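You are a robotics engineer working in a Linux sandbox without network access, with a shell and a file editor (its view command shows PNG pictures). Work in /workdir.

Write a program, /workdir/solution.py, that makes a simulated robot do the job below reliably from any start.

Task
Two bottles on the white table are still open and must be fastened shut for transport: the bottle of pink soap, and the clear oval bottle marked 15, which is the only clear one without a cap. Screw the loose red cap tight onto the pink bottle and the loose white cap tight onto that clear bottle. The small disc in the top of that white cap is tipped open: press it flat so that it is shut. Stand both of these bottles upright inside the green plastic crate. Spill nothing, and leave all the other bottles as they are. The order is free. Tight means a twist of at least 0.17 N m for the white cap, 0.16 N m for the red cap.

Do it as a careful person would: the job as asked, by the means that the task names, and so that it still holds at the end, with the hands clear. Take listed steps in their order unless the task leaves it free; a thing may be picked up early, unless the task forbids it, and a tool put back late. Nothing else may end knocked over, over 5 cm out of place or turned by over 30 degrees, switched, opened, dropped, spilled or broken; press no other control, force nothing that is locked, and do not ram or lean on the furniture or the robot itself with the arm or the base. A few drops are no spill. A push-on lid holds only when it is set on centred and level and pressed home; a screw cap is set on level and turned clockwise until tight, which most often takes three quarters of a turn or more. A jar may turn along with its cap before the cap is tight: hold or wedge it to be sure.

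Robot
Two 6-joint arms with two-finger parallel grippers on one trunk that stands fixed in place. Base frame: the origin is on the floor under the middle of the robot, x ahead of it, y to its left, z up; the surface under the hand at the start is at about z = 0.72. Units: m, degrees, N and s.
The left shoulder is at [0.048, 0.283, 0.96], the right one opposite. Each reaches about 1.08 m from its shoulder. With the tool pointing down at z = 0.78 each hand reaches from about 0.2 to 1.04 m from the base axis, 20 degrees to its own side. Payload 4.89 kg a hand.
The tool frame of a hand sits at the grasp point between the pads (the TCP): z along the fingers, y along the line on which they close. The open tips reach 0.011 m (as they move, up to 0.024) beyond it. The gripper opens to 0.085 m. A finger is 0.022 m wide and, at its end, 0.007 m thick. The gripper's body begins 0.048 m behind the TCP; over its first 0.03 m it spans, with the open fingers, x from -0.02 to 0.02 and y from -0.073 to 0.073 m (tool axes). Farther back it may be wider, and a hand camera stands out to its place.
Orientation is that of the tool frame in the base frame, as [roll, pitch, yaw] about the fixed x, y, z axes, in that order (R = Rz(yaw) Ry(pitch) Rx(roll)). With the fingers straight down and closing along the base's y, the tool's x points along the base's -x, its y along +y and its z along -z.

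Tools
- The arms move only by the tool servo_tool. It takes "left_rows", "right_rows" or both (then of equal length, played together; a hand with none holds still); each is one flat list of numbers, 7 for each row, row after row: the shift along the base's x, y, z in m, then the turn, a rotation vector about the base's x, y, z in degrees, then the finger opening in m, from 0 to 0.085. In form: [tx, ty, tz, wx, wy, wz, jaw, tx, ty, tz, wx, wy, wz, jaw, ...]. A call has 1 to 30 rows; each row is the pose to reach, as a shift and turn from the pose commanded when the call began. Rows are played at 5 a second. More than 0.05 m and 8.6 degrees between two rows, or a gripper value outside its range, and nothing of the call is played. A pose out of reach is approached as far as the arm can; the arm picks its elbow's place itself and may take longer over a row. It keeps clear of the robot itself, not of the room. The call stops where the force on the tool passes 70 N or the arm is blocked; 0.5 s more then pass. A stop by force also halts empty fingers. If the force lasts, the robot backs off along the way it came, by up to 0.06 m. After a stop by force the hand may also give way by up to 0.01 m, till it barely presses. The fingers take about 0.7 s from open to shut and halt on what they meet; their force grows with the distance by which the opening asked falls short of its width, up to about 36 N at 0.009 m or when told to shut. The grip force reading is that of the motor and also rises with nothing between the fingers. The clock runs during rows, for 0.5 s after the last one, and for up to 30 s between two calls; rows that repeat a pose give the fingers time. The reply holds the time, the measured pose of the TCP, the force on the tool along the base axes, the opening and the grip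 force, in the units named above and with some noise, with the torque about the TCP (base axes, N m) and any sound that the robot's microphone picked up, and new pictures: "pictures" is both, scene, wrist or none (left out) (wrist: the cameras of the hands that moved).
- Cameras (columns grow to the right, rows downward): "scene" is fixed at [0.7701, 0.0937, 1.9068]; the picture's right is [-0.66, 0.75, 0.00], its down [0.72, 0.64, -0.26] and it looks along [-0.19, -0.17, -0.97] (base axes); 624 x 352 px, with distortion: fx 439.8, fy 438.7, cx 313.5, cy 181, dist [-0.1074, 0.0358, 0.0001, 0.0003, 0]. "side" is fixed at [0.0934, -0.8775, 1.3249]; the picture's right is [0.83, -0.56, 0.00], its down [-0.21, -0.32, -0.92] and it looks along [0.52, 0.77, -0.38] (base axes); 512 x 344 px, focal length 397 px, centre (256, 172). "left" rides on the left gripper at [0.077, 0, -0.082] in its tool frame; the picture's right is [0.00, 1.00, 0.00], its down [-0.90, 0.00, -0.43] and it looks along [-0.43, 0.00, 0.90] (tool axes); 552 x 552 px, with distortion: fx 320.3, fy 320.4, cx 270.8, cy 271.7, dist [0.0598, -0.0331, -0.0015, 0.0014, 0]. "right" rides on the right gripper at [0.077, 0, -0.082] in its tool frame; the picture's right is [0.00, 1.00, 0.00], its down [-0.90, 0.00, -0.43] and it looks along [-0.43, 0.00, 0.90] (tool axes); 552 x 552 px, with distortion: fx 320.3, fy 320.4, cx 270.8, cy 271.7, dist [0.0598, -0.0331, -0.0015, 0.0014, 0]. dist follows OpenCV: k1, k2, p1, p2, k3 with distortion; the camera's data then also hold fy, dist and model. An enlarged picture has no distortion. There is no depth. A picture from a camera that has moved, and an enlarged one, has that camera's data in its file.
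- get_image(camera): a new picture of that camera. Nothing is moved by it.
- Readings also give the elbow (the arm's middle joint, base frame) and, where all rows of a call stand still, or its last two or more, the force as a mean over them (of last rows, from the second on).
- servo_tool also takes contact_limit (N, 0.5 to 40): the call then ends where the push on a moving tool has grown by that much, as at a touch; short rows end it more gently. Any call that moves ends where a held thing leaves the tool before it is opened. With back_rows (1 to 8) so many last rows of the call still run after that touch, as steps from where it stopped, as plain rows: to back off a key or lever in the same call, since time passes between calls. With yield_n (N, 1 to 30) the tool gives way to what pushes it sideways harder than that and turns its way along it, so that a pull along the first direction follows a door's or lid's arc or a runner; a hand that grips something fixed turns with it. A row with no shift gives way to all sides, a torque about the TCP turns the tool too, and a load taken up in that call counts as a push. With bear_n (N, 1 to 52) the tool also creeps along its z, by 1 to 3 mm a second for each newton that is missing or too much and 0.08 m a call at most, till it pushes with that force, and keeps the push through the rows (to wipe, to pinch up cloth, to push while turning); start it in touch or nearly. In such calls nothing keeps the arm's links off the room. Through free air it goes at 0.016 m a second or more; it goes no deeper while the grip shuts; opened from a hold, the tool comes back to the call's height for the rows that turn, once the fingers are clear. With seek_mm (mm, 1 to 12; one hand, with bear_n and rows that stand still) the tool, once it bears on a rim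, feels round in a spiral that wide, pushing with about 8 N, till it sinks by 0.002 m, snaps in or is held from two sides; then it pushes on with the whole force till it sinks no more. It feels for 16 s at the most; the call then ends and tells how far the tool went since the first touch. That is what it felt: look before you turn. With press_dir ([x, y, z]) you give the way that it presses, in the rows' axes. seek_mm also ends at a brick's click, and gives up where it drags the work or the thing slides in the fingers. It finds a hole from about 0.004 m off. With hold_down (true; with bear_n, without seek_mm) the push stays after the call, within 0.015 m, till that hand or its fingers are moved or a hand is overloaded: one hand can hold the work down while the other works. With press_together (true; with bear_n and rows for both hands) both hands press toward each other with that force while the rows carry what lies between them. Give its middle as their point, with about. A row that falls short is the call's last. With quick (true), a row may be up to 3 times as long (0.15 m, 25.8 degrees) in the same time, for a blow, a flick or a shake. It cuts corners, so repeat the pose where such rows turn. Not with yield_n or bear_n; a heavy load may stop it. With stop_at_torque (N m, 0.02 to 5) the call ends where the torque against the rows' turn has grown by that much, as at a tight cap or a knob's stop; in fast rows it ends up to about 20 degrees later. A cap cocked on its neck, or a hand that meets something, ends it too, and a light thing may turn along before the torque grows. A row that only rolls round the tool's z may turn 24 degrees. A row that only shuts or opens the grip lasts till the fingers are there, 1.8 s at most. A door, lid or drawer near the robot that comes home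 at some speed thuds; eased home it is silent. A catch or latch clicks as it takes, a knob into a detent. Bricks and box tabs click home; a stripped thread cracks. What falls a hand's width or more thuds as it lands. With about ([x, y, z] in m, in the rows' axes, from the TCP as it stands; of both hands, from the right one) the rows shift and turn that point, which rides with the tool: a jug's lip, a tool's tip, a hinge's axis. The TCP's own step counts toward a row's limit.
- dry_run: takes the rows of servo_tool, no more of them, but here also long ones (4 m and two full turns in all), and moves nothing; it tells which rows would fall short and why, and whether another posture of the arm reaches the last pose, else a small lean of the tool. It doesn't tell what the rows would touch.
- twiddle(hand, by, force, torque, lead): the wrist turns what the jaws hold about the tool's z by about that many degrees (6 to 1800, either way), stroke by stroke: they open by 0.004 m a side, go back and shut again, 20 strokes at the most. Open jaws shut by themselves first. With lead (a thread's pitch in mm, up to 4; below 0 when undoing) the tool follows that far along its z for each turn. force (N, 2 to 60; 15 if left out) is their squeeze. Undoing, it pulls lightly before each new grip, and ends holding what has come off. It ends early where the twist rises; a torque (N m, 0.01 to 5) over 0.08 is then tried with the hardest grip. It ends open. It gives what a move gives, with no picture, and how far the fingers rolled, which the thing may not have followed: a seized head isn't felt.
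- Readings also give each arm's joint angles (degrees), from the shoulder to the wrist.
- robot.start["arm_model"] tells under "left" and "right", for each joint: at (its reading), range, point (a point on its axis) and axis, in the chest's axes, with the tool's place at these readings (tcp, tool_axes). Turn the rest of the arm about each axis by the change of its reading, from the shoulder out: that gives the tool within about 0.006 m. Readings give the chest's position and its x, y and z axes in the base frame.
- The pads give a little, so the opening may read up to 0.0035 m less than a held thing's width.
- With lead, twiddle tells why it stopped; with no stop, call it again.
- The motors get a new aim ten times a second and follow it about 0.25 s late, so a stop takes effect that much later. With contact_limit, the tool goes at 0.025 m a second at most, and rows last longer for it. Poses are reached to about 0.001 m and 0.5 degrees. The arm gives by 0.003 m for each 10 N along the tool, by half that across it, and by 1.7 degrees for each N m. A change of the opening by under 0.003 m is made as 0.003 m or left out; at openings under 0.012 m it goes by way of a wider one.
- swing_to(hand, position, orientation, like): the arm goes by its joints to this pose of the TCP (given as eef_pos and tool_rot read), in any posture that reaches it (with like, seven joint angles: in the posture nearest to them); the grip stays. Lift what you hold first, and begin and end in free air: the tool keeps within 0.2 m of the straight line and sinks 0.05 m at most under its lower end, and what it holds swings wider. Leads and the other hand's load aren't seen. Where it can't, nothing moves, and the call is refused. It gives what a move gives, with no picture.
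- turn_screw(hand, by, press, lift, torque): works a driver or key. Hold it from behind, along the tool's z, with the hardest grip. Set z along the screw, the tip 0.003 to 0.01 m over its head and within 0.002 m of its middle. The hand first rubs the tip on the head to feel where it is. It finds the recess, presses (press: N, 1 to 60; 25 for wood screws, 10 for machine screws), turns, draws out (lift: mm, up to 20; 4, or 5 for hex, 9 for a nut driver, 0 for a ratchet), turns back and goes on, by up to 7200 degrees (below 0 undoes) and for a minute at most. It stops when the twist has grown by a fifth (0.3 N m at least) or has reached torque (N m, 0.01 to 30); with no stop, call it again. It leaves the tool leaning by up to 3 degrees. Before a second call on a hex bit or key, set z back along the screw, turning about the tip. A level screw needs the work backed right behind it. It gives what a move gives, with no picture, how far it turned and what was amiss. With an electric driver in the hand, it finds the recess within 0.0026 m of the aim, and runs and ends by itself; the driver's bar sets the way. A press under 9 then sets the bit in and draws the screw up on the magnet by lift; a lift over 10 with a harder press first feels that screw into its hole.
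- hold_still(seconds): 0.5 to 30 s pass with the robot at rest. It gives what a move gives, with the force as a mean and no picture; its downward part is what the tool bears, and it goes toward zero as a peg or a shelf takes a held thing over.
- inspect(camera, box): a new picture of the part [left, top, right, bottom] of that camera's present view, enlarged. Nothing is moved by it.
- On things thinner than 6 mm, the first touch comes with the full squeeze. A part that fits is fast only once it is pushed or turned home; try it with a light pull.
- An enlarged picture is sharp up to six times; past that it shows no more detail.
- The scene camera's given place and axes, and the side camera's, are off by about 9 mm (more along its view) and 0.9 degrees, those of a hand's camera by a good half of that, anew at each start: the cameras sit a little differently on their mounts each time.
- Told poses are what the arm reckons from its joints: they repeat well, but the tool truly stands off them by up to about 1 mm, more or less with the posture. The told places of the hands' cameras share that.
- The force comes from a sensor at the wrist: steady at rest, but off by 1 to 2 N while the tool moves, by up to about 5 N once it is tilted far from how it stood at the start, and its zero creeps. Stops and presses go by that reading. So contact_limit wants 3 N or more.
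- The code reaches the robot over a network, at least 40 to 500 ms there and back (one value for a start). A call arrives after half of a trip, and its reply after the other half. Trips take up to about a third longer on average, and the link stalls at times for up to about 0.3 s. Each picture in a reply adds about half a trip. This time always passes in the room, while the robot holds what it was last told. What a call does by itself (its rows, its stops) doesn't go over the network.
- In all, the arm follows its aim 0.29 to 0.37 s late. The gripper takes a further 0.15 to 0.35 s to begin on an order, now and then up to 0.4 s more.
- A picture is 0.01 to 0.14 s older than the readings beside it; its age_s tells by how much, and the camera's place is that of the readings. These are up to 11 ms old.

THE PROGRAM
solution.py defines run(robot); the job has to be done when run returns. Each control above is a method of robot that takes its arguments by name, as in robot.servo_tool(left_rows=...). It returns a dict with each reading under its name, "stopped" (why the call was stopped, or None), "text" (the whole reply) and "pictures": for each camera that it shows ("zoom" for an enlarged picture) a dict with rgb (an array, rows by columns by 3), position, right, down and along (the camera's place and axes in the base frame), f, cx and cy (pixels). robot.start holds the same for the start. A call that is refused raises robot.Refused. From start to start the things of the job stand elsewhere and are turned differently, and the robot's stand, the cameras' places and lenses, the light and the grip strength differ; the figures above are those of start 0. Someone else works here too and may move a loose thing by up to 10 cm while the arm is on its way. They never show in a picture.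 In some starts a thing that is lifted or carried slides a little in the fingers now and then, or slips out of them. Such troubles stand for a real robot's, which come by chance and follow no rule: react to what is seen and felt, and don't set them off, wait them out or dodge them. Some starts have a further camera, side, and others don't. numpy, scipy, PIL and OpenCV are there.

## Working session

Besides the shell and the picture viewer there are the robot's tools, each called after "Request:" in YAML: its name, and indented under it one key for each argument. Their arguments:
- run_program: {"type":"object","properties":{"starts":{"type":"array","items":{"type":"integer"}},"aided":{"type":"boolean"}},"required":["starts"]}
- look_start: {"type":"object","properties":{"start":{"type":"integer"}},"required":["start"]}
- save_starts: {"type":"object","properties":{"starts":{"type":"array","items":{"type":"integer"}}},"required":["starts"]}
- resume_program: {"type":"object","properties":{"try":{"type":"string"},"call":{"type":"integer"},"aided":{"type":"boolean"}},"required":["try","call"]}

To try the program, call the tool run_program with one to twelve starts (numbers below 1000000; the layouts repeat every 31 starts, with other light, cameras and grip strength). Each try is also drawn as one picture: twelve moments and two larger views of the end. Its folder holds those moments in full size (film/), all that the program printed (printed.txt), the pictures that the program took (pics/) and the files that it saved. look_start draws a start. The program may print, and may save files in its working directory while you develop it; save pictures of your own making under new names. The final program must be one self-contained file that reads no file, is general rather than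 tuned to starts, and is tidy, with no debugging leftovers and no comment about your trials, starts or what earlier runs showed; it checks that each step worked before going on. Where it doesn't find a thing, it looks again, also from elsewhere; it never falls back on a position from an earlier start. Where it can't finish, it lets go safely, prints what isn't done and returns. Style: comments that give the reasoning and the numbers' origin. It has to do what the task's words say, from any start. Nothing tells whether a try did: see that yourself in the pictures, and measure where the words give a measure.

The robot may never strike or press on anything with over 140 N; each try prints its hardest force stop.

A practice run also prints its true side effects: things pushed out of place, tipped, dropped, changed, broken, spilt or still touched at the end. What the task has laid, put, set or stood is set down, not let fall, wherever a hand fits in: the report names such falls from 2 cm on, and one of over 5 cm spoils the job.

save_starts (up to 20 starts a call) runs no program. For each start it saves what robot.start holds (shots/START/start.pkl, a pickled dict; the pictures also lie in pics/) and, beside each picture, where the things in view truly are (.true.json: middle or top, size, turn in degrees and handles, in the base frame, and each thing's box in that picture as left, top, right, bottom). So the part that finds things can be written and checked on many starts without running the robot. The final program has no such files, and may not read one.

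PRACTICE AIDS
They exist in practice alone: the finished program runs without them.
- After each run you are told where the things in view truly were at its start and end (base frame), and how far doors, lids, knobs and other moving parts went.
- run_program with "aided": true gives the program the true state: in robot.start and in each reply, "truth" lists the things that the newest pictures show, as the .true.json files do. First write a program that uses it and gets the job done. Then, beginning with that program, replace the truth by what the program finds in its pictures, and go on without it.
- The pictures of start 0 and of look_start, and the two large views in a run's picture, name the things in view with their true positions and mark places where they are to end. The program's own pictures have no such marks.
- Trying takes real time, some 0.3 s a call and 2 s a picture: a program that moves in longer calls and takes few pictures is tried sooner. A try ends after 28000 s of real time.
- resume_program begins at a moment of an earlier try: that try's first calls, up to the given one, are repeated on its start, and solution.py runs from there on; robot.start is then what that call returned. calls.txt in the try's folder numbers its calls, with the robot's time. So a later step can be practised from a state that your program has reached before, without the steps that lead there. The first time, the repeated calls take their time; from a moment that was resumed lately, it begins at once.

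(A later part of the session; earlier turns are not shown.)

```bash
cd /workdir; ls; wc -l src/*; cat build.sh; cat src/10_head.py src/20_arm.py
```

```text
__pycache__
build.sh
dev
pics
runs
shots
solution.py
src
src_old
start0
   88 src/10_head.py
  196 src/20_arm.py
  248 src/30_things.py
  231 src/40_vision.py
  197 src/45_eyes.py
  411 src/50_job.py
 1371 total
#!/bin/bash
cd /workdir
if [ "$1" = final ]; then cat src/*.py | grep -v '^ *say(\|^ *report(' > solution.py
else cat src/*.py dev/hooks.py "$@" > solution.py; fi
python3 -m py_compile solution.py && python3 -m pyflakes solution.py 2>/dev/null; wc -l solution.py
from contextlib import suppress
from itertools import chain, product

import cv2
import numpy as np
from scipy.spatial.transform import Rotation

UP = np.array([0.0, 0.0, 1.0])
TABLE = 0.72
SAFE = TABLE + 0.24  # a TCP this high takes the fingers, and a cap in them, over bottles and crate
OVER_RIM = TABLE + 0.39  # a TCP this high takes a bottle, held by its cap, over the crate's rim
PARK = {"left": [0.35, 0.55, 1.2], "right": [0.35, -0.55, 1.2]}  # out of the other arm's way and view
NO_SHIFT = np.zeros((1, 3))
STILL = [0.0] * 6


class Trouble(Exception):
    """A step did not work; the text says what was seen or felt."""


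def heading(degrees):
    """The level unit vector that points this way."""
    return np.array([np.cos(np.radians(degrees)), np.sin(np.radians(degrees)), 0.0])


def bearing(vector):
    """The direction of a vector seen from above, in degrees."""
    return np.degrees(np.arctan2(vector[1], vector[0]))


def wrap(degrees, middle=0.0):
    """The same angle, within half a turn of the middle."""
    return (degrees - middle + 180.0) % 360.0 - 180.0 + middle


def apart(a, b):
    """The distance between two points seen from above."""
    return float(np.hypot(a[0] - b[0], a[1] - b[1]))


def pose(point, yaw, tilt=0.0):
    """A hand's pose: x, y, z, yaw, tilt. The jaws always close along a level line.

    With no tilt the fingers point down and the camera stands on the side opposite to yaw.
    A tilt swings the fingers up towards yaw, and the camera under the hand.
    """
    return np.array([*point[:3], yaw, tilt], float)


def axes(where):
    """The tool's x, y and z at a pose, as the columns of a matrix."""
    ahead, tilt = heading(where[3]), np.radians(where[4])
    along = np.sin(tilt) * ahead - np.cos(tilt) * UP
    across = heading(where[3] + 90.0)
    return np.stack([np.cross(across, along), across, along], 1)


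def shifted(where, shift):
    return pose(where[:3] + shift, where[3], where[4])


def backed(where, distance):
    """The pose drawn back along the fingers."""
    return shifted(where, -distance * axes(where)[:, 2])




def at_height(where, z):
    return pose([where[0], where[1], z], where[3], where[4])


def drawn_out(where):
    """The pose drawn back along the fingers till they are clear of whatever they stood round."""
    if abs(where[4]) > 32.0:
        return backed(where, 0.09)
    return backed(where, max(0.045, (SAFE - where[2]) / np.cos(np.radians(where[4]))))


def upright(yaw):
    """The axes of an upright thing that is turned by this much."""
    return Rotation.from_euler("z", yaw, degrees=True).as_matrix()


def grid(reach, step):
    """Level shifts on a square grid about zero."""
    line = step * np.arange(-round(reach / step), round(reach / step) + 1)
    return np.stack(np.meshgrid(line, line, [0.0]), -1).reshape(-1, 3)
def tip_reach(jaw):
    """How far the finger tips stand beyond the TCP: 0.011 m open, 0.024 m shut, on an arc."""
    return 0.011 + 0.013 * (1.0 - (jaw / 0.085) ** 3)


def beads(a, b, radius):
    """A rod from a to b as a row of overlapping balls (x, y, z, radius)."""
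    count = 2 + int(np.linalg.norm(np.subtract(b, a)) / (0.7 * radius))
    return np.c_[np.linspace(a, b, count), np.full(count, radius)]


def hand_balls(jaw):
    """Balls that cover the hand, in the tool frame; the sizes are read off pictures of it."""
    tip, rods = tip_reach(jaw), []
    for side in (-1, 1):
        pad, knuckle = side * (jaw / 2 + 0.006), side * (jaw / 2 + 0.021)
        crank = side * (0.051 + 0.14 * jaw)
        for x in (-0.005, 0.005):
            rods.append(beads([x, pad, tip - 0.0065], [x, pad, tip - 0.04], 0.007))
            rods.append(beads([x, knuckle, tip - 0.047], [x, crank, tip - 0.095], 0.011))
        rods.append(beads([0, pad, tip - 0.047], [0, side * 0.013, -0.07], 0.013))
        rods.append(beads([0, side * 0.008, -0.067], [0, side * 0.023, -0.085], 0.021))
    for angle in range(0, 360, 30):
        rods.append([[*(0.029 * heading(angle))[:2], -0.111, 0.011]])
    rods.append(beads([0, 0, -0.135], [0, 0, -0.27], 0.041))
    rods.append(beads([0.04, 0, -0.114], [0.07, 0, -0.1], 0.009))
    rods.append([[0.083, 0, -0.093, 0.02]])
    rods.append(beads([-0.04, 0, -0.094], [-0.04, 0, -0.11], 0.021))
    return np.vstack(rods)


class Link:
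    """The robot's controls, with the newest readings kept."""

    def __init__(self, robot):
        self.robot, self.readings = robot, dict(robot.start)

    def call(self, control, **arguments):
        try:
            reply = getattr(self.robot, control)(**arguments)
        except self.robot.Refused as refusal:
            raise Trouble(f"{control} was refused: {refusal}")
        self.readings.update(reply)
        return reply


class Arm:
    """One arm: where its links would be at a pose, and checked moves between poses."""

    def __init__(self, link, side):
        self.link, self.side = link, side
        model = link.readings["arm_model"][side]
        points, joint_axes = np.array(model["point"]), np.array(model["axis"])
        self.shoulder = points[0] + link.readings["chest position"]
        # The links' lengths, and their offsets along the shoulder's level axis, from the model.
        offsets = (points - points[0]) @ joint_axes[1]
        flat = points - np.outer(offsets, joint_axes[1])
        self.upper_arm = np.linalg.norm(flat[3] - flat[1])
        self.forearm = np.linalg.norm(flat[4] - flat[3])
        self.wrist_offset = offsets[5]
        self.wrist_link = abs((points[6] - points[5]) @ joint_axes[5])
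        self.hand_length = abs((model["tcp"] - points[5]) @ joint_axes[6])
        self.jaw = self.opening = 0.085
        self.yaw = 0.0

    def read(self, name):
        return np.array(self.link.readings[f"{self.side}_{name}"], float)

    @property
    def rotation(self):
        return Rotation.from_euler("xyz", self.read("tool_rot"), degrees=True)

    @property
    def where(self):
        """The measured pose; its yaw is counted on from the last one, as the wrist is wound."""
        _, across, along = self.rotation.as_matrix().T
        yaw = wrap(bearing(across) - 90.0, self.yaw)
        return pose(self.read("eef_pos"), yaw, np.degrees(np.arctan2(along @ heading(yaw), -along[2])))

    def facing(self, point):
        """The way the arm points when its wrist is at this point; also the yaw at mid roll."""
        reach = max(apart(point, self.shoulder), 1.05 * abs(self.wrist_offset))
        return bearing(point[:2] - self.shoulder[:2]) - np.degrees(np.arcsin(self.wrist_offset / reach))

    def balls(self, where, hand):
        """Balls that cover hand, wrist and forearm at a pose, or None if it is out of easy reach or too low."""
        frame = axes(where)
        centre = where[:3] - self.hand_length * frame[:, 2]
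        facing = self.facing(centre)
        ahead, sideways = heading(facing), heading(facing + 90.0)
        bend = np.cross(frame[:, 2], sideways)
        if np.linalg.norm(bend) < 0.35:  # within 20 degrees of the wrist's singular pose
            return None
        bend /= np.linalg.norm(bend)
        wrist = centre - self.wrist_link * bend
        out, high = (wrist - self.shoulder) @ ahead, wrist[2] - self.shoulder[2]
        cosine = (out ** 2 + high ** 2 - self.upper_arm ** 2 - self.forearm ** 2) / (2 * self.upper_arm * self.forearm)
        roll = np.degrees(np.arctan2(np.cross(bend, frame[:, 0]) @ frame[:, 2], -bend @ frame[:, 0]))
        # The elbow stays between 20 and 150 degrees, the roll 5 short of its stops at 175.
        if not -0.87 < cosine < 0.94 or abs(roll) > 170.0 or abs(where[3] - facing) > 180.0:
            return None
        if out < 0.12 or np.hypot(*wrist[:2]) < 0.24:  # the robot keeps its wrists 0.22 m from the trunk's axis
            return None
        elbow_bend = np.arccos(cosine)
        rise = np.arctan2(high, out) + np.arctan2(self.forearm * np.sin(elbow_bend), self.upper_arm + self.forearm * cosine)
        elbow = self.shoulder + self.upper_arm * (np.cos(rise) * ahead + np.sin(rise) * UP)
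        inner = wrist - self.wrist_offset * sideways
        balls = np.vstack([np.c_[where[:3] + hand[:, :3] @ frame.T, hand[:, 3]],
                           beads(centre, wrist - 0.025 * bend, 0.043),
                           beads(wrist, inner - 0.2 * self.wrist_offset * sideways, 0.043),
                           beads(inner, elbow, 0.045)])
        return balls if np.min(balls[:, 2] - balls[:, 3]) > TABLE + 0.002 else None

    def reaches(self, point):
        """Whether the hand gets to this point with its fingers down."""
        return self.balls(pose(point, self.facing(point)), np.zeros((1, 4))) is not None

    def play(self, rows, **options):
        """Play rows of shift and turn with the present opening; tells whether a touch ended them."""
        flat = [float(number) for row in rows for number in (*row, self.jaw)]
        stopped = self.link.call("servo_tool", **{self.side + "_rows": flat}, **options)["stopped"]
        if stopped and not ("contact_limit" in options and "as was asked" in stopped):
            raise Trouble(f"the {self.side} arm {stopped}")
        return bool(stopped)

    def reached(self, goal):
        miss = self.where - goal
        return np.linalg.norm(miss[:3]) < 0.003 and np.hypot(miss[3], miss[4]) < 2.0

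    def move(self, goal, step=0.045, **options):
        """Go straight to a pose by this step a row; tells whether a touch ended the move."""
        for _ in range(5):
            start, rotation = self.where, self.rotation
            way = goal - start
            count = int(np.ceil(max(np.linalg.norm(way[:3]) / step, np.hypot(way[3], way[4]) / 7.8, 1)))
            rows = []
            for row in range(1, min(count, 22) + 1):  # 22 rows keep a call's turn under half a turn
                via = start + way * row / count
                turn = Rotation.from_matrix(axes(via)) * rotation.inv()
                rows.append([*(via - start)[:3], *turn.as_rotvec(degrees=True)])
            self.yaw = via[3]
            if self.play(rows, **options):
                return True
            for _ in range(2):  # the arm lags, most of all where its wrist must swing
                if not self.reached(via):
                    self.play([STILL] * 2)
            if self.reached(goal):  # else the rest follows, as after a press, whose aim lay deeper
                return False
        raise Trouble(f"the {self.side} arm fell short of {np.round(goal, 3)}")

    def roll(self, degrees, step=23.0, **options):
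        """Turn about the tool's own z, anticlockwise from above."""
        count = int(np.ceil(abs(degrees) / step))
        axis, before = -self.rotation.as_matrix()[:, 2], self.read("joint angles")[6]
        rows = [[0, 0, 0, *(axis * degrees * row / count)] for row in range(1, count + 1)]
        yaw = self.where[3]
        try:
            self.play(rows + rows[-1:], **options)
        finally:
            self.yaw = yaw + np.sign(degrees) * abs(self.read("joint angles")[6] - before)

    def grip(self, jaw):
        """Set the opening, wait for the fingers, and tell the opening that they reached."""
        if jaw != self.jaw:
            self.jaw, self.opening = jaw, jaw or self.opening
            self.play([STILL] * 2)
        return float(self.read("gripper_width"))


    def weigh(self):
        """The upward force on the tool, as a mean at rest."""
        self.play([STILL] * 3)
        return self.read("force")[2]

    def travel(self, goal, step=0.045):
        """Up to a height that clears everything, across, and down to the goal."""
        if self.where[2] < SAFE - 0.04:
            self.move(at_height(self.where, SAFE), step)
        start, over = self.where, at_height(goal, max(goal[2], SAFE - 0.03))
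        wound = start[3] - self.facing(start) + self.facing(goal)
        if abs(goal[3] - wound) > 70.0 and abs(goal[4]) < 1.0:  # a pure roll may go three times as fast
            if not self.reached(pose(over, wound)):
                self.move(pose(over, wound), step)
            self.roll(goal[3] - self.where[3])
        elif not self.reached(over):
            self.move(over, step)
        if goal[2] < over[2]:
            self.move(goal, step)

    def let_go(self):
        """Open as wide as before the grip, and draw back along the fingers till they are clear."""
        self.grip(self.opening)
        self.move(drawn_out(self.where), 0.02)

    def park(self):
        self.travel(pose(PARK[self.side], 0.0))
```

```bash
cd /workdir; cat src/30_things.py
```

```text
class Shape:
    """Level ellipses stacked on a foot, as (height, half length, half width) in mm.

    Marks are circles (height, radius) that show from above though they are no outline.
    The tint bounds the colour against the table's: log red/green, log blue/green, green.
    """
    corners = np.linspace(0, 2 * np.pi, 49)

    def __init__(self, rings, marks, tint):
        self.given = rings, marks
        self.rings, self.marks, self.tint = np.array(rings) / 1000.0, np.reshape(marks, (-1, 2)) / 1000.0, tint
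        self.height, (_, self.long, self.short) = self.rings[-1, 0], self.rings.max(0)
        self.tall = self.height > 3 * self.long
        closed = np.vstack([self.rings[0] * [1, 0, 0], self.rings, self.rings[-1] * [1, 0, 0]])
        self.mesh = self.circles(closed)
        round_way = np.diff(self.mesh[:-1] + self.mesh[1:], axis=1)
        self.normals = np.cross(round_way, np.diff(self.mesh, axis=0)[:, :-1])
        slopes = np.arctan2(*np.diff(closed[:, :2], axis=0).T)
        self.creases = np.abs(np.diff(slopes))[:, None] > np.radians(70)
        heights = np.linspace(0, self.height, 2 + int(self.height / 0.015))
        self.skin = self.circles(np.stack([np.interp(heights, self.rings[:, 0], column) for column in self.rings.T], 1))[:, :-1:4].reshape(-1, 3)
        # A few points inside the thing, at which its colour is read.
        self.core = np.array([0.5 * self.short * heading(120 * k) + self.height * (0.15 + 0.07 * k) * UP for k in range(9)])

    def circles(self, rings):
        height, long, short = rings.T[:, :, None]
        return np.stack([long * np.cos(self.corners), short * np.sin(self.corners), height + 0 * self.corners], -1)

    def topped(self, cap, seat):
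        """This bottle with that cap's rim at this height. Its colour is read on the cap, which is opaque."""
        rim, (rings, marks), (cap_rings, cap_marks) = 1000 * seat, self.given, cap.given
        shape = Shape([ring for ring in rings if ring[0] < rim] + [(rim + height, *rest) for height, *rest in cap_rings],
                      [mark for mark in marks if mark[0] < rim - 20] + [(rim + height, r) for height, r in cap_marks], cap.tint)
        shape.core = cap.core + seat * UP
        return shape

    def outline(self, eye, count):
        """So many points, evenly spread on the edges that this eye sees, and the edges' directions."""
        front = np.einsum("ijk,ijk->ij", self.normals, eye - self.mesh[:-1, :-1]) > 0
        level = (front[:-1] != front[1:]) | (self.creases & (front[:-1] | front[1:]))
        plumb = front != np.roll(front, 1, axis=1)
        marks = self.circles(self.marks[self.marks[:, 0] + 0.02 < eye[2]][:, [0, 1, 1]])
        starts = np.vstack([self.mesh[1:-1, :-1][level], self.mesh[:-1, :-1][plumb], *marks[:, :-1]])
        ends = np.vstack([self.mesh[1:-1, 1:][level], self.mesh[1:, :-1][plumb], *marks[:, 1:]])
        lengths = np.linalg.norm(ends - starts, axis=1)
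        gone = np.cumsum(lengths)
        wanted = (np.arange(count) + 0.5) * gone[-1] / count
        piece = np.searchsorted(gone, wanted)
        ways = (ends - starts)[piece] / lengths[piece, None]
        return ends[piece] - ways * (gone[piece] - wanted)[:, None], ways

    def balls(self, foot, frame):
        """Small balls all over the shape at a pose."""
        return np.c_[foot + self.skin @ frame.T, np.full(len(self.skin), 0.001)]

    def rests(self, fallen):
        """The ways to rest on a level top, as (axes, offset of the foot from under the middle).

        A fallen cap lies flat; a fallen bottle may also lean, on the edge of its foot or against something.
        """
        frames = [upright(yaw) for yaw in (range(0, 180, 30) if self.long > self.short else [0])]
        for lean in () if not fallen else (22, 45, 68, 90) if self.tall else (90,):
            yaws = np.linspace(0, 360, int(24 * np.sin(np.radians(lean))), endpoint=False)
            frames += [upright(yaw) @ Rotation.from_euler("x", lean, degrees=True).as_matrix() for yaw in yaws]
        return [(frame, self.offset(frame)) for frame in frames]

    def offset(self, frame):
        """Where the foot is, from the point under the middle, as the shape rests with these axes."""
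        return np.array([*-self.height / 2 * frame[:2, 2], -np.min(self.skin @ frame[2])])

    def gaps(self, balls):
        """The room between the shape and each of these balls, given in its own axes."""
        long, short = np.maximum(self.rings[:-1], self.rings[1:]).T[1:, :, None]
        level = np.hypot(np.maximum(np.abs(balls[:, 0]) - (long - short), 0), balls[:, 1]) - short
        plumb = np.maximum(self.rings[:-1, :1] - balls[:, 2], balls[:, 2] - self.rings[1:, :1])
        return np.hypot(np.maximum(level, 0), np.maximum(plumb, 0)).min(0) - balls[:, 3]


WHITE = (-0.06, -0.06, 0.65), (0.06, 0.06, 9.0)
SHADED_WHITE = (-0.06, -0.06, 0.4), WHITE[1]  # the hollow of a cap on its head is half as bright
PINK = (0.09, -0.06, 0.45), (0.45, 0.11, 9.0)
RED = (0.65, -0.1, 0.05), (2.5, 0.6, 9.0)
GREEN = (-1.0, -1.0, 0.1), (-0.17, -0.17, 0.8)

# The measures are those that fit the outlines in close pictures best.
RED_CAP = Shape([(0, 15.1, 15.1), (18.7, 15, 15)], [], RED)
WHITE_CAP = Shape([(0, 12.8, 12.8), (26.3, 12.9, 12.9)], [(26.3, 11.8)], SHADED_WHITE)
PINK_BOTTLE = Shape([(0, 28, 28), (4, 28.4, 28.4), (96.2, 28.4, 28.4), (106.2, 24, 24), (119.4, 12.5, 12.5),
                     (126, 10.6, 10.6), (145, 11.3, 11.3)], [(97.4, 28), (125.8, 15), (125, 11.4)], PINK)
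OVAL_BOTTLE = Shape([(0, 24.6, 13.6), (45, 29, 15.2), (85, 32.8, 18.2), (107, 32.2, 18.2), (117, 30.4, 17), (126, 25.5, 16),
                     (130, 21, 16), (132, 11.5, 11.5), (137, 10, 10), (154, 10.3, 10.3)], [(135.2, 10.2), (147.8, 10.2)], WHITE)

OPEN, CAPPED, THREADED, TIGHT, SHUT, CRATED = range(6)


class Thing:
    """A cap or a bottle, and where it is taken to be: its foot, its axes, and how sure that is."""

    def __init__(self, name, shape):
        self.name, self.shape = name, shape
        self.head = shape  # the cap by which it is gripped
        self.foot, self.frame, self.doubt = None, np.eye(3), 0.0

    def put(self, foot, frame, doubt):
        self.foot, self.frame, self.doubt = np.array(foot, float), frame, doubt

    def settle(self, ground):
        """Take the thing to rest over this point; plumb, if it is so within 8 degrees."""
        axis = self.frame[:, 2]
        if abs(axis[2]) > 0.99:
            self.frame = Rotation.from_rotvec(np.cross(axis, np.sign(axis[2]) * UP)).as_matrix() @ self.frame
        self.foot = ground + self.shape.offset(self.frame)

    @property
    def middle(self):
        return self.foot + self.shape.height / 2 * self.frame[:, 2]

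    @property
    def stands(self):
        return self.frame[2, 2] > 0.99

    @property
    def anchor(self):
        """The point of its axis that a view from above pins down best: its top, or its middle as it lies."""
        return self.foot + self.frame[:, 2] * self.shape.height * (1 + self.frame[2, 2]) / 2

    @property
    def balls(self):
        return self.shape.balls(self.foot, self.frame)

    def gaps(self, balls):
        return self.shape.gaps(np.c_[(balls[:, :3] - self.foot) @ self.frame, balls[:, 3]])


class Bottle(Thing):
    """A bottle with its cap, and how far the work on it has come."""

    def __init__(self, name, shape, cap, seat, twist, disc):
        super().__init__(name, shape)
        self.bare, self.cap, self.seat, self.twist, self.disc = shape, cap, seat, twist, disc
        self.head, self.stage = cap.shape, OPEN

    def shape_at(self, stage):
        # A cap that is only set on rests on the thread's start, about a turn's lead over its seat.
        return self.bare if stage == OPEN else self.bare.topped(self.cap.shape, self.seat + 0.0035 * (stage == CAPPED))

    def reach(self, stage):
        self.stage, self.shape = stage, self.shape_at(stage)
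        if stage != OPEN:
            self.cap.foot = None


class Crate:
    """The crate: 0.4 x 0.3 m over its rim, which is 0.015 m wide; its foot is a little smaller."""
    name, half, height, floor, rim, taper = "green crate", np.array([0.2, 0.15, 0.0]), 0.17, 0.012, 0.015, 0.005

    def __init__(self):
        self.foot, self.frame = None, np.eye(3)

    def outside(self, points):
        """How far these points lie outside the crate's outline, seen from above; below 0 inside."""
        beyond = (np.abs((points[..., :3] - self.foot) @ self.frame) - self.half)[..., :2]
        return np.linalg.norm(np.maximum(beyond, 0), axis=-1) + np.minimum(beyond.max(-1), 0)

    def gaps(self, balls):
        level = np.maximum(np.abs(self.outside(balls) + self.rim / 2) - self.rim / 2, 0)
        plumb = np.maximum(balls[:, 2] - TABLE - self.height, 0)
        return np.hypot(level, plumb) - balls[:, 3]

    def hides(self, point, eye):
        """Whether a wall stands between this point and this eye."""
        at_rim = point + (eye - point) * (TABLE + self.height - point[2]) / (eye - point)[2]
        return (self.outside(point) < 0) != (self.outside(at_rim) < 0)

    def border(self, eye, offset):
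        """Points so far outside the outline that this eye sees, in the crate's own axes.

        On each side the outline is the rim or the foot, whichever stands out farther in the view.
        """
        points, line = [], np.linspace(-0.85, 0.85, 9)[:, None]
        for side in map(heading, range(0, 360, 90)):
            beyond = eye @ side - self.half @ np.abs(side)
            low = beyond * self.height > self.taper * (eye[2] - self.height)
            points.append((side + line * np.cross(UP, side)) * (self.half - low * self.taper + offset) + (not low) * self.height * UP)
        return np.vstack(points)


class Scene:
    """All that is known of the table."""

    def __init__(self):
        # The seats are the heights of the caps' rims when they are screwed home.
        self.bottles = (Bottle("pink bottle", PINK_BOTTLE, Thing("red cap", RED_CAP), seat=0.1295, twist=0.16, disc=False),
                        Bottle("oval bottle", OVAL_BOTTLE, Thing("white cap", WHITE_CAP), seat=0.138, twist=0.17, disc=True))
        self.crate, self.clutter = Crate(), np.zeros((0, 3))

    @property
    def things(self):
        """The bottles and the loose caps whose places are known."""
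        return [thing for bottle in self.bottles for thing in (bottle, bottle.cap) if thing.foot is not None]

    def room(self, balls, but=None):
        """The least room between these balls and the things of the job; none if they are out of reach."""
        if balls is None:
            return -np.inf
        return min(thing.gaps(balls).min() for thing in (*self.things, self.crate) if thing is not but)

    def ground(self, point):
        """The point under this one, on the table or on the crate's floor."""
        return np.array([*point[:2], TABLE + self.crate.floor * (self.crate.outside(np.asarray(point)) < 0)])

    def rules_out(self, middle, thing):
        """Whether something else is where the thing's middle would be. Loose caps are never over the crate."""
        in_crate = self.crate.outside(middle) < 0 and not isinstance(thing, Bottle)
        return in_crate or self.room(np.array([[*middle, 0.008]]), thing) < 0

    def elbow_room(self, foot, thing):
        """How far the thing would be from everything else, and from the table's edge, if it stood here."""
        post = beads(foot, foot + thing.shape.height * UP, thing.shape.long)
        return min(self.room(post, thing), np.linalg.norm((self.clutter - foot)[:, :2], axis=1).min() - thing.shape.long)


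class Load:
    """A thing in a hand. The fingers centre it between them."""

    def __init__(self, arm, thing, grip):
        self.arm, self.thing, self.home = arm, thing, grip
        self.offset, self.frame = (thing.foot - grip[:3]) @ axes(grip) * [1, 0, 1], axes(grip).T @ thing.frame

    def placed(self, where):
        """The thing's foot and axes with the hand at this pose."""
        return where[:3] + axes(where) @ self.offset, axes(where) @ self.frame

    def balls(self, where):
        return self.thing.shape.balls(*self.placed(where))

    def hand(self, foot, yaw, tilt):
        """The hand's pose that brings the thing's foot to this point."""
        where = pose(foot, yaw, tilt)
        return shifted(where, -axes(where) @ self.offset)

    def resting(self, spot, yaw, tilt):
        """The hand's pose that rests the thing with its middle over this spot."""
        where = pose(spot, yaw, tilt)
        balls = self.balls(where)
        return shifted(where, spot - [*balls[:, :2].mean(0), balls[:, 2].min()])
```

```bash
cd /workdir; cat src/40_vision.py
```

```text
class View:
    """One undistorted picture: where its camera stood, its colours and its edges."""

    def __init__(self, picture, error, hand):
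        self.told = picture["position"], np.array([picture["right"], picture["down"], picture["along"]])
        self.f, self.centre = picture["f"], np.array([picture["cx"], picture["cy"]])
        self.correct(error)
        rgb = cv2.GaussianBlur(picture["rgb"].astype(np.float32), (0, 0), 1.2) + 1.0
        self.clear = np.ones(rgb.shape[:2], np.float32)
        self.hide(hand)
        # Against the table's white, which is the brightest large area, colours don't depend on the light.
        least = rgb.min(2)
        relative = rgb / np.median(rgb[least >= np.percentile(least, 80)], 0)
        self.colours = np.dstack([np.log(relative[..., ::2] / relative[..., 1:2]), relative[..., 1]])
        # An edge is kept as its doubled angle, so dark on light and light on dark count alike. It is
        # scaled by its neighbours and the grain, so the faint edges of clear plastic count in full.
        right, down = cv2.Sobel(rgb, -1, 1, 0), cv2.Sobel(rgb, -1, 0, 1)
        xx, yy, xy = (right * right).sum(2), (down * down).sum(2), (right * down).sum(2)
        scale = cv2.GaussianBlur(xx + yy, (0, 0), 4.0) + 0.5 * (xx + yy) + 4.0 * np.median(xx + yy) + 1.0
        self.edges, self.blurred = np.dstack([yy - xx, -2 * xy]) / scale[..., None], {}

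    def correct(self, error):
        """Shift and turn the camera from its told place by this error, given in its own axes."""
        self.eye = self.told[0] + error[:3] @ self.told[1]
        self.axes = Rotation.from_rotvec(error[3:]).as_matrix() @ self.told[1]

    def hide(self, balls):
        """Leave out of account what lies behind these balls."""
        inside = (balls[:, :3] - self.eye) @ self.axes.T
        for (x, y, z), radius in zip(inside, balls[:, 3]):
            if z > 1.5 * radius:
                spot = self.centre + self.f * np.array([x, y]) / z
                cv2.circle(self.clear, (int(spot[0]), int(spot[1])), int(self.f * radius * np.linalg.norm([x, y, z]) / z ** 2), 0, -1)

    def drop_borders(self):
        """Forget the edges round large areas that are not white: the table's and the crate's would match any flank."""
        area = cv2.morphologyEx(255 - cv2.inRange(self.colours, *WHITE), cv2.MORPH_CLOSE, np.ones((5, 5)))
        area = cv2.morphologyEx(area, cv2.MORPH_OPEN, cv2.getStructuringElement(cv2.MORPH_ELLIPSE, (71, 71)))
        self.edges[cv2.morphologyEx(area, cv2.MORPH_GRADIENT, np.ones((11, 11))) > 0] = 0.0

    def pixels(self, points, shifts):
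        """The columns and rows at which these points lie after each of these shifts."""
        inside, moved = np.float32((points - self.eye) @ self.axes.T).T, np.float32(shifts @ self.axes.T).T
        scale = np.float32(self.f) / np.maximum(moved[2, :, None] + inside[2], np.float32(1e-3))
        return [(moved[k, :, None] + inside[k]) * scale + np.float32(self.centre[k]) for k in (0, 1)]

    def sample(self, image, points, shifts):
        return cv2.remap(image, *self.pixels(points, shifts), cv2.INTER_LINEAR)

    def brightness(self, points):
        return self.sample(self.colours, points.reshape(-1, 3), NO_SHIFT)[0, :, 2]

    def tinted(self, tint, points, shifts):
        """For each shift, the share of the points that have this tint, and the share in sight."""
        if tint not in self.blurred:
            self.blurred[tint] = np.dstack([cv2.inRange(self.colours, *tint) / np.float32(255) * self.clear, self.clear])
        return np.stack([layer.mean(1) for layer in cv2.split(self.sample(self.blurred[tint], points, shifts))])

    def match(self, shape, foot, frame, shifts, step, count):
        """For each shift, the share of the outline that lies on an edge, and the share in sight."""
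        points, ways = shape.outline((self.eye - foot) @ frame, count)
        points = foot + points @ frame.T
        here, there = (np.dot([1, 1j], np.squeeze(self.pixels(spots, NO_SHIFT))) for spots in (points, points + 0.002 * ways @ frame.T))
        lengths = np.abs(there - here) + 1e-6
        doubled = (there - here) ** 2 / lengths
        # The edges are blurred by about a step, so that none falls between two shifts.
        blur = max(0.6, 1.3 ** round(np.log(0.6 * step * self.f / np.linalg.norm(points.mean(0) - self.eye)) / np.log(1.3)))
        if blur not in self.blurred:
            edges = cv2.GaussianBlur(self.edges * self.clear[..., None], (0, 0), blur) * np.float32(np.hypot(1, blur / 1.4))
            self.blurred[blur] = np.dstack([edges, self.clear])
        weights = np.stack([np.stack([doubled.real, doubled.imag, 0 * lengths], 1).ravel(), np.outer(lengths, [0, 0, 1]).ravel()], 1)
        return (self.sample(self.blurred[blur], points, shifts).reshape(len(shifts), -1) @ np.float32(weights / lengths.sum())).T


def share(counts, least):
    """What was found, of what was in sight; so much at least is taken to have been in sight."""
    return counts[0] / np.maximum(counts[1], least)


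def search(views, shape, place, rests):
    """For each of these rests, the best pose of a shape within 0.04 m of a place, as (score, foot, axes)."""
    shifts = grid(0.04, 0.004)
    for frame, offset in rests if views else []:
        foot = place + offset
        tint = share(sum(view.tinted(shape.tint, foot + shape.core @ frame.T, shifts) for view in views), 0.7)
        if tint.max() > 0.3:
            edges = share(sum(view.match(shape, foot, frame, shifts, 0.004, 60) for view in views), min(1.5, 0.7 * len(views)))
            scores = edges * np.minimum(1.25 * tint, 1.0)
            yield scores.max(), foot + shifts[scores.argmax()], frame


def best(found):
    return max(found, key=lambda entry: entry[0])


def refine(views, shape, foot, frame, reach, deep, step=0.0012):
    """The pose whose outline fits these views best, within reach across the first one and deep along it.

    It is sought in three rounds, each three times as fine. Only several views tell how a fallen bottle slopes.
    """
    ray = foot + shape.height * frame[:, 2] * (1 + frame[2, 2]) / 2 - views[0].eye
    across = np.cross(views[0].axes[1], ray)
    basis = np.array([way / np.linalg.norm(way) for way in (across, np.cross(ray, across), ray)])
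    oval, plumb = shape.long > shape.short, abs(frame[2, 2]) > 0.999
    pivots = frame.T[:2 + oval] if len(views) > 1 and shape.tall and not plumb else [UP * (oval or not plumb)]
    for swing in (24.0, 7.0, 2.0):
        shifts = (grid(reach, step) + np.linspace(-deep, deep, 5)[:, None, None] * UP).reshape(-1, 3) @ basis
        for pivot in pivots:
            found = []
            for turn in Rotation.from_rotvec(np.unique(np.outer(np.linspace(-swing, swing, 7), pivot), axis=0), degrees=True).as_matrix():
                start = foot + shape.height / 2 * (frame - turn @ frame)[:, 2]
                counts = sum(view.match(shape, start, turn @ frame, shifts, step, 100 if step > 0.0009 else 300) for view in views)
                scores = share(counts, 0.4 * min(len(views), 4))
                found.append((scores.max(), start + shifts[scores.argmax()], turn @ frame))
            score, foot, frame = best(found)
        reach, deep, step = 4 * step / 3, deep / 2.5, step / 3
    return score, foot, frame


def find_rest(views, thing, ground):
    """Fit a thing to close views in whatever way it rests near this point; the dozen likeliest ways are refined."""
    shape = thing.shape
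    found = sorted(search(views, shape, ground, shape.rests(fallen=True)), key=lambda entry: -entry[0])[:12]
    if found:
        _, foot, frame = best(refine(views, shape, foot, frame, 0.006, 0.01 * shape.tall + 0.002, 0.002) for _, foot, frame in found)
        thing.put(*refine(views, shape, foot, frame, 0.002, 0.002)[1:], 0.002)
        if thing.stands or not shape.tall:
            thing.settle(np.array([*thing.middle[:2], ground[2]]))


def fit_crate(views, crate, places, yaws):
    """The pose near one of these that has most green just inside the crate's outline and least just outside."""
    for span, step, turns in ((0.04, 0.02, [0.0]), (0.025, 0.005, np.arange(-6, 6.1, 1.0))):
        shifts, found = grid(span, step), []
        for place, yaw in product(places, np.add.outer(yaws, turns).ravel()):
            frame, scores = upright(yaw), 0.0
            for offset in step * np.array([-1.8, -0.6, 0.6, 1.8]):
                green = sum(view.tinted(GREEN, place + crate.border((view.eye - place) @ frame, offset) @ frame.T, shifts) for view in views)
                scores = scores - np.sign(offset) * share(green, 0.5) / 2
            found.append((scores.max(), place + shifts[scores.argmax()], yaw))
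        score, foot, yaw = best(found)
        places, yaws = [foot], [yaw]
    return score, foot, upright(yaw)


def top_is_hollow(views, cap):
    """Whether what is taken for a cap's top is its mouth.

    The mouth is under two thirds as bright as the cap's lit parts and the shut end over three
    quarters, so an end that no view shows counts as just between.
    """
    shades, skin = [], cap.middle + 0.9 * (cap.balls[:, :3] - cap.middle)  # drawn in, so that none shows the table
    for outward in (-cap.frame[:, 2], cap.frame[:, 2]):
        face = cap.middle + cap.shape.height / 2 * outward
        seen = [np.median(view.brightness(face + grid(0.006, 0.003) @ cap.frame.T)) / np.percentile(view.brightness(skin), 80)
                for view in views if (view.eye - face) @ outward > 0.1 * np.linalg.norm(view.eye - face)]
        shades.append(np.mean(seen or 0.75))
    return shades[1] < shades[0]


def disc_is_flat(views, bottle):
    """A tipped disc shades a twelfth of the ring just inside the cap's rim by 12 % or more, a flat one by 4 % at most."""
    cap, shades = bottle.cap.shape, []
    ring = cap.circles(np.array([[cap.height, radius, radius] for radius in (0.0098, 0.0104, 0.011)]))[:, :-1]
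    for view in views:
        _, foot, _ = refine([view], cap, bottle.foot + bottle.seat * UP, np.eye(3), 0.002, 0.002)
        sectors = view.brightness(foot + ring).reshape(3, 12, -1).mean((0, 2))
        shades.append(sectors.min() / np.median(sectors))
    say("disc", np.round(shades, 2))
    return np.mean(shades) > 0.92


class Camera:
    """A hand's camera. It sits some millimetres and a degree off its told place, which it learns.

    A Kalman filter holds the camera's shift and turn and the place of the thing in view. The
    camera's error turns with the hand and the thing does not, so views at several yaws part them.
    """

    def __init__(self, arm):
        picture, frame = arm.link.readings["pictures"][arm.side], arm.rotation.as_matrix()
        self.arm, self.f, self.size = arm, picture["f"], len(picture["rgb"])
        self.centre = np.array([picture["cx"], picture["cy"]])
        self.place = (picture["position"] - arm.read("eef_pos")) @ frame
        self.axes = np.array([picture["right"], picture["down"], picture["along"]]) @ frame
        self.state, self.doubt = np.zeros(9), np.diag([0.004] * 3 + [0.009] * 3 + [0.0] * 3) ** 2
        self.learnt = False

    def look(self, points=None, margin=0.0):
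        """A picture of all that is in view, or enlarged on these points with this margin round them."""
        arm, frame, box = self.arm, self.arm.rotation.as_matrix(), [0, 0, self.size, self.size]
        if points is not None:
            inside = ((points[:, :3] - arm.read("eef_pos")) @ frame - self.place) @ self.axes.T - self.state[:3]
            spots = self.centre + self.f * inside[:, :2] / inside[:, 2:]
            side = int(np.clip(np.ptp(spots, axis=0).max() + 2 * margin * self.f / inside[:, 2].min(), self.size / 6, self.size))
            left, top = np.clip((spots.min(0) + spots.max(0) - side) / 2, 0, self.size - side)
            box = [int(left), int(top), int(left) + side, int(top) + side]
        picture = arm.link.call("inspect", camera=arm.side, box=box)["pictures"]["zoom"]
        hand = hand_balls(arm.read("gripper_width"))
        return View(picture, self.state[:6], np.c_[arm.read("eef_pos") + hand[:, :3] @ frame.T, hand[:, 3]])

    def reach(self, thing):
        """How far from its supposed place a thing may show."""
        return max(0.012, 3 * thing.doubt) + (0.0 if self.learnt else 0.015)

    def take_in(self, view, thing, again=False):
        """Correct the thing's place, and the camera's, by this view; tells whether it shows the thing."""
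        view.correct(self.state[:6])
        score, foot, frame = refine([view], thing.shape, thing.foot, thing.frame, self.reach(thing), 0.003 if self.learnt else 0.014)
        say("glance", self.arm.side, thing.name, round(score, 2), ((foot - thing.foot) * 1000).round(1), round(thing.doubt * 1000, 1))
        if score < 0.27:
            return False
        seen = foot + (thing.anchor - thing.foot) @ thing.frame @ frame.T
        inside = view.axes @ (seen - view.eye)
        aside = np.linalg.norm(np.cross(view.axes @ (seen - thing.anchor), inside)) / np.linalg.norm(inside)
        if self.learnt and aside > 0.002 + 3 * thing.doubt:
            thing.doubt, again = 0.01, False  # it has been nudged, so what was known of it is void
        if not again:  # a new thing's height is known, since it rests on the table or in the crate
            self.state[6:] = thing.anchor
            self.doubt[6:], self.doubt[:, 6:] = 0.0, 0.0
            self.doubt[6:, 6:] = np.diag([thing.doubt, thing.doubt, 0.0008]) ** 2
        slope = np.hstack([-np.eye(3), -np.cross(np.eye(3), inside), view.axes])
        # A fit is good to about 0.25 mm across the view; its depth comes from the size, to 1.5 %.
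        noise = 0.00025 ** 2 * np.eye(3) + 0.015 ** 2 * np.outer(inside, inside)
        gain = self.doubt @ slope.T @ np.linalg.inv(slope @ self.doubt @ slope.T + noise)
        self.state = self.state + gain @ view.axes @ (seen - self.state[6:])
        self.doubt = self.doubt - gain @ slope @ self.doubt
        thing.put([*(foot + self.state[6:] - seen)[:2], thing.foot[2]], frame, np.sqrt(self.doubt[6, 6] + self.doubt[7, 7]))
        return True
```

```bash
cd /workdir; cat src/45_eyes.py
```

```text
class Missing(Trouble):
    """A thing is not where it was taken to be."""


class Eyes:
    """Finds the things of the job, and keeps their places up to date."""
    # The middles of the tiles that are searched: all of the table that the hands can work on.
    places = [np.array([x, y, TABLE]) for x in np.arange(0.28, 0.82, 0.084) for y in np.arange(-0.63, 0.64, 0.084)]

    def __init__(self, scene, left, right):
        self.scene, self.left, self.right = scene, left, right
        self.cameras = {left: Camera(left), right: Camera(right)}
        self.surveys = 0

    def arm_for(self, thing):
        """The arm on the thing's side, once the other one is out of its way."""
        on_the_right = thing.middle[1] < -0.1 and self.cameras[self.right].learnt
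        arm, other = (self.right, self.left) if on_the_right else (self.left, self.right)
        if not arm.reaches([*thing.anchor[:2], SAFE + 0.01]):
            raise Missing(f"the {thing.name} is out of reach")
        other.park()
        return arm

    def overview(self):
        """Pictures of the whole table, as (camera, view); each survey takes them from other places."""
        x, y, z = ((0.45, 0.0, 1.2), (0.5, 0.04, 1.15), (0.4, -0.02, 1.12))[self.surveys % 3]
        stops = [(self.left, y + sideways) for sideways in (0.45, 0.22, 0.0, -0.22)]
        if self.cameras[self.right].learnt:  # by now something may lie in the crate
            stops = [(self.right, y - 0.44), (self.right, y - 0.24)] + stops
        self.surveys += 1
        pictures = []
        for arm, sideways in stops:
            (self.right if arm is self.left else self.left).park()
            arm.travel(pose([x + 0.1 * (arm is self.right), sideways, z], 0.0))
            pictures.append((self.cameras[arm], self.cameras[arm].look()))
            pictures[-1][1].drop_borders()
        return pictures

    def survey(self):
        """Find everything anew."""
        scene, pictures = self.scene, self.overview()

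        def views():
            for camera, view in pictures:
                view.correct(camera.state[:6])
            return [view for _, view in pictures]

        last_seen = {thing: [(thing.foot, thing.frame)] for thing in scene.things}
        for thing in last_seen:
            thing.foot = None
        self.find_crate(views(), self.places, np.arange(0, 180, 10))
        for bottle in scene.bottles:
            self.find(bottle, chain(last_seen.get(bottle, []), self.likely_poses(bottle, views())))
            if bottle.stage == OPEN:
                self.find(bottle.cap, chain(last_seen.get(bottle.cap, []), self.likely_poses(bottle.cap, views())))
        self.find_crate(views(), [scene.crate.foot], [bearing(scene.crate.frame[:, 0])])
        # Clutter is whatever no view shows as white table, and is not one of the job's things.
        points = np.mean(self.places, 0) + grid(0.6, 0.01)
        points = points[sum(view.tinted(WHITE, NO_SHIFT, points)[0] for view in views()) < 0.5]
        scene.clutter = points[np.all([thing.gaps(np.c_[points, np.zeros(len(points))]) > 0.025 for thing in scene.things], 0)]

    def find_crate(self, views, places, yaws):
        crate, places = self.scene.crate, np.array(places)
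        green = share(sum(view.tinted(GREEN, grid(0.08, 0.04) + 0.1 * UP, places) for view in views), 0.5)
        score, foot, frame = fit_crate(views, crate, places[green >= 0.6 * green.max()], yaws)
        say("crate", round(score, 2), foot, round(bearing(frame[:, 0]), 1))
        if score < 0.35:
            raise Missing("the green crate was not found")
        crate.foot, crate.frame = foot, frame

    def check_crate(self):
        """Fit the crate again from above; it may have been moved by 0.1 m."""
        arm, crate, views = self.right, self.scene.crate, []
        self.left.park()
        for sideways in (0.1, -0.1):
            arm.travel(pose([crate.foot[0] - 0.07, crate.foot[1] + sideways, 1.17], 0.0))
            views.append(self.cameras[arm].look())
        self.find_crate(views, crate.foot + grid(0.084, 0.084), bearing(crate.frame[:, 0]) + np.arange(-30, 31, 10))

    def likely_poses(self, thing, views):
        """The poses at which the overview shows something like this thing, the likeliest first."""
        scene, found = self.scene, []
        rests = thing.shape.rests(fallen=self.surveys > 1)
        for place in map(scene.ground, self.places):
            found += search([view for view in views if not scene.crate.hides(place, view.eye)], thing.shape, place, rests)
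        for score, foot, frame in sorted(found, key=lambda entry: -entry[0]):
            if score > 0.15:
                say("likely", thing.name, round(score, 2))
                yield foot, frame

    def find(self, thing, poses):
        """Look at these poses from close by, up to five of them, till the thing is at one."""
        tried = []
        for foot, frame in poses:
            thing.put(foot, frame, 0.007)
            thing.settle(self.scene.ground(thing.middle))
            if len(tried) == 5:
                break
            if not self.scene.rules_out(thing.middle, thing) and all(np.linalg.norm(thing.anchor - other) > 0.01 for other in tried):
                tried.append(thing.anchor)
                say("candidate", thing.name, thing.foot, thing.frame[:, 2].round(2))
                with suppress(Missing):
                    return self.confirm(thing)
        thing.foot = None
        raise Missing(f"the {thing.name} was not found")

    def confirm(self, thing):
        """Look at a thing from three sides, and see what state it is in."""
        views = self.circle(self.arm_for(thing), thing)
        if not isinstance(thing, Bottle):
            if top_is_hollow(views, thing):
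                thing.put(thing.foot + thing.shape.height * thing.frame[:, 2], thing.frame * [1, -1, -1], thing.doubt)
            say("cap axis", thing.frame[:, 2])
            return
        bare, capped = (refine(views, thing.shape_at(stage), thing.foot, thing.frame, 0.002, 0.002)[0]
                        for stage in (OPEN, max(thing.stage, CAPPED)))
        say("bare", bare, "capped", capped)
        if thing.stage == OPEN and capped > bare:
            raise Missing("this bottle has a cap, so it is one of the others")
        if thing.stage == CAPPED and bare > capped:
            thing.reach(OPEN)
        if thing.stage >= SHUT and thing.stands and thing.disc and not disc_is_flat(views, thing):
            thing.reach(TIGHT)
        if thing.stage >= SHUT:
            thing.reach(CRATED if thing.stands and self.scene.crate.outside(thing.foot) < 0 else SHUT)

    def circle(self, arm, thing):
        """Views of a thing from three sides, which pin it down whatever the camera's error."""
        camera, facing, views = self.cameras[arm], arm.facing(thing.anchor), []
        side = 1 if arm.where[3] > arm.facing(arm.where) else -1
        for turn in (120, 0, -120):
            arm.travel(pose([*thing.anchor[:2], SAFE + 0.01], facing + side * turn))
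            views.append(camera.look(thing.balls, camera.reach(thing)))
        views = [view for view in views if not self.scene.crate.hides(thing.middle, view.eye)] or views
        if self.surveys > 1 and camera.learnt:  # the overview tells only roughly how a fallen thing rests
            find_rest(views, thing, self.scene.ground(thing.middle))
        known, plumb = (camera.state.copy(), camera.doubt.copy()), abs(thing.frame[2, 2]) > 0.99
        if plumb:
            seen = False
            for view in views:
                seen |= camera.take_in(view, thing, again=seen)
        for view in views:
            view.correct(camera.state[:6])
        score = refine(views, thing.shape, thing.foot, thing.frame, 0.002, 0.002)[0]
        say("circle", score, thing.foot, thing.frame[:, 2])
        if score < 0.28:
            camera.state, camera.doubt = known  # a mistaken thing teaches nothing about the camera
            raise Missing(f"the {thing.name} is not where it was")
        if plumb:
            thing.settle(self.scene.ground(thing.middle))
            camera.learnt = True
        return views

    def glance(self, arm, thing, load=None):
        """Look at a thing from where the hand is, and correct its place."""
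        camera = self.cameras[arm]
        for _ in range(3):  # grain and exposure differ from picture to picture
            view = camera.look(thing.balls, camera.reach(thing))
            if load:
                view.hide(load.balls(arm.where) + [0, 0, 0, 0.005])
            if camera.take_in(view, thing):
                return
        raise Missing(f"the {thing.name} is not where it was")

    def refind_turned(self, arm, bottle):
        """Find a bottle that may have turned any way and wandered a little."""
        view = self.cameras[arm].look(bottle.balls, 0.025)
        _, foot, frame = best(refine([view], bottle.shape, bottle.foot, frame, 0.012, 0.003) for frame, _ in bottle.shape.rests(fallen=False))
        bottle.put([*foot[:2], bottle.foot[2]], frame, 0.003)

    def look_round(self, arm, but):
        """Where one of the other things seems to have been put nearer, go and see that it is still in its place."""
        view, here = self.cameras[arm].look(), arm.where
        view.drop_borders()
        for thing in self.scene.things:
            found = [entry for shift in grid(0.084, 0.084) for entry in search([view], thing.shape, thing.foot + shift, [(thing.frame, 0.0)])]
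            score, foot, _ = best(found) if found and thing is not but else (0.0, thing.foot, None)
            moved = apart(foot, thing.foot) > 0.02 and not self.scene.rules_out(foot + thing.middle - thing.foot, thing)
            if moved and score > 0.35 and arm.reaches([*thing.anchor[:2], SAFE]):
                say("round", thing.name, round(score, 2), foot - thing.foot)
                arm.travel(pose([*thing.anchor[:2], SAFE], arm.facing(thing.anchor)))
                self.glance(arm, thing)
                arm.travel(here)

    def follow_slide(self, load):
        """See how a cap sits in the fingers: it may slide along them, and they close up to 2 mm off centre."""
        where = load.arm.where
        shifts = np.array([high * UP + aside * axes(where)[:, 1]
                           for high in np.arange(-0.012, 0.006, 0.0003) for aside in np.arange(-0.003, 0.003, 0.00015)])
        view = self.cameras[load.arm].look(load.balls(where), 0.012)
        scores = share(view.match(load.thing.shape, *load.placed(where), shifts, 0.0005, 300), 0.4)
        say("slide", load.thing.name, round(scores.max(), 2), (shifts[scores.argmax()] @ axes(where) * 1000).round(1))
        if scores.max() < 0.25:
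            raise Trouble(f"the {load.thing.name} sits askew in the fingers")
        load.offset += shifts[scores.argmax()] @ axes(where)
```

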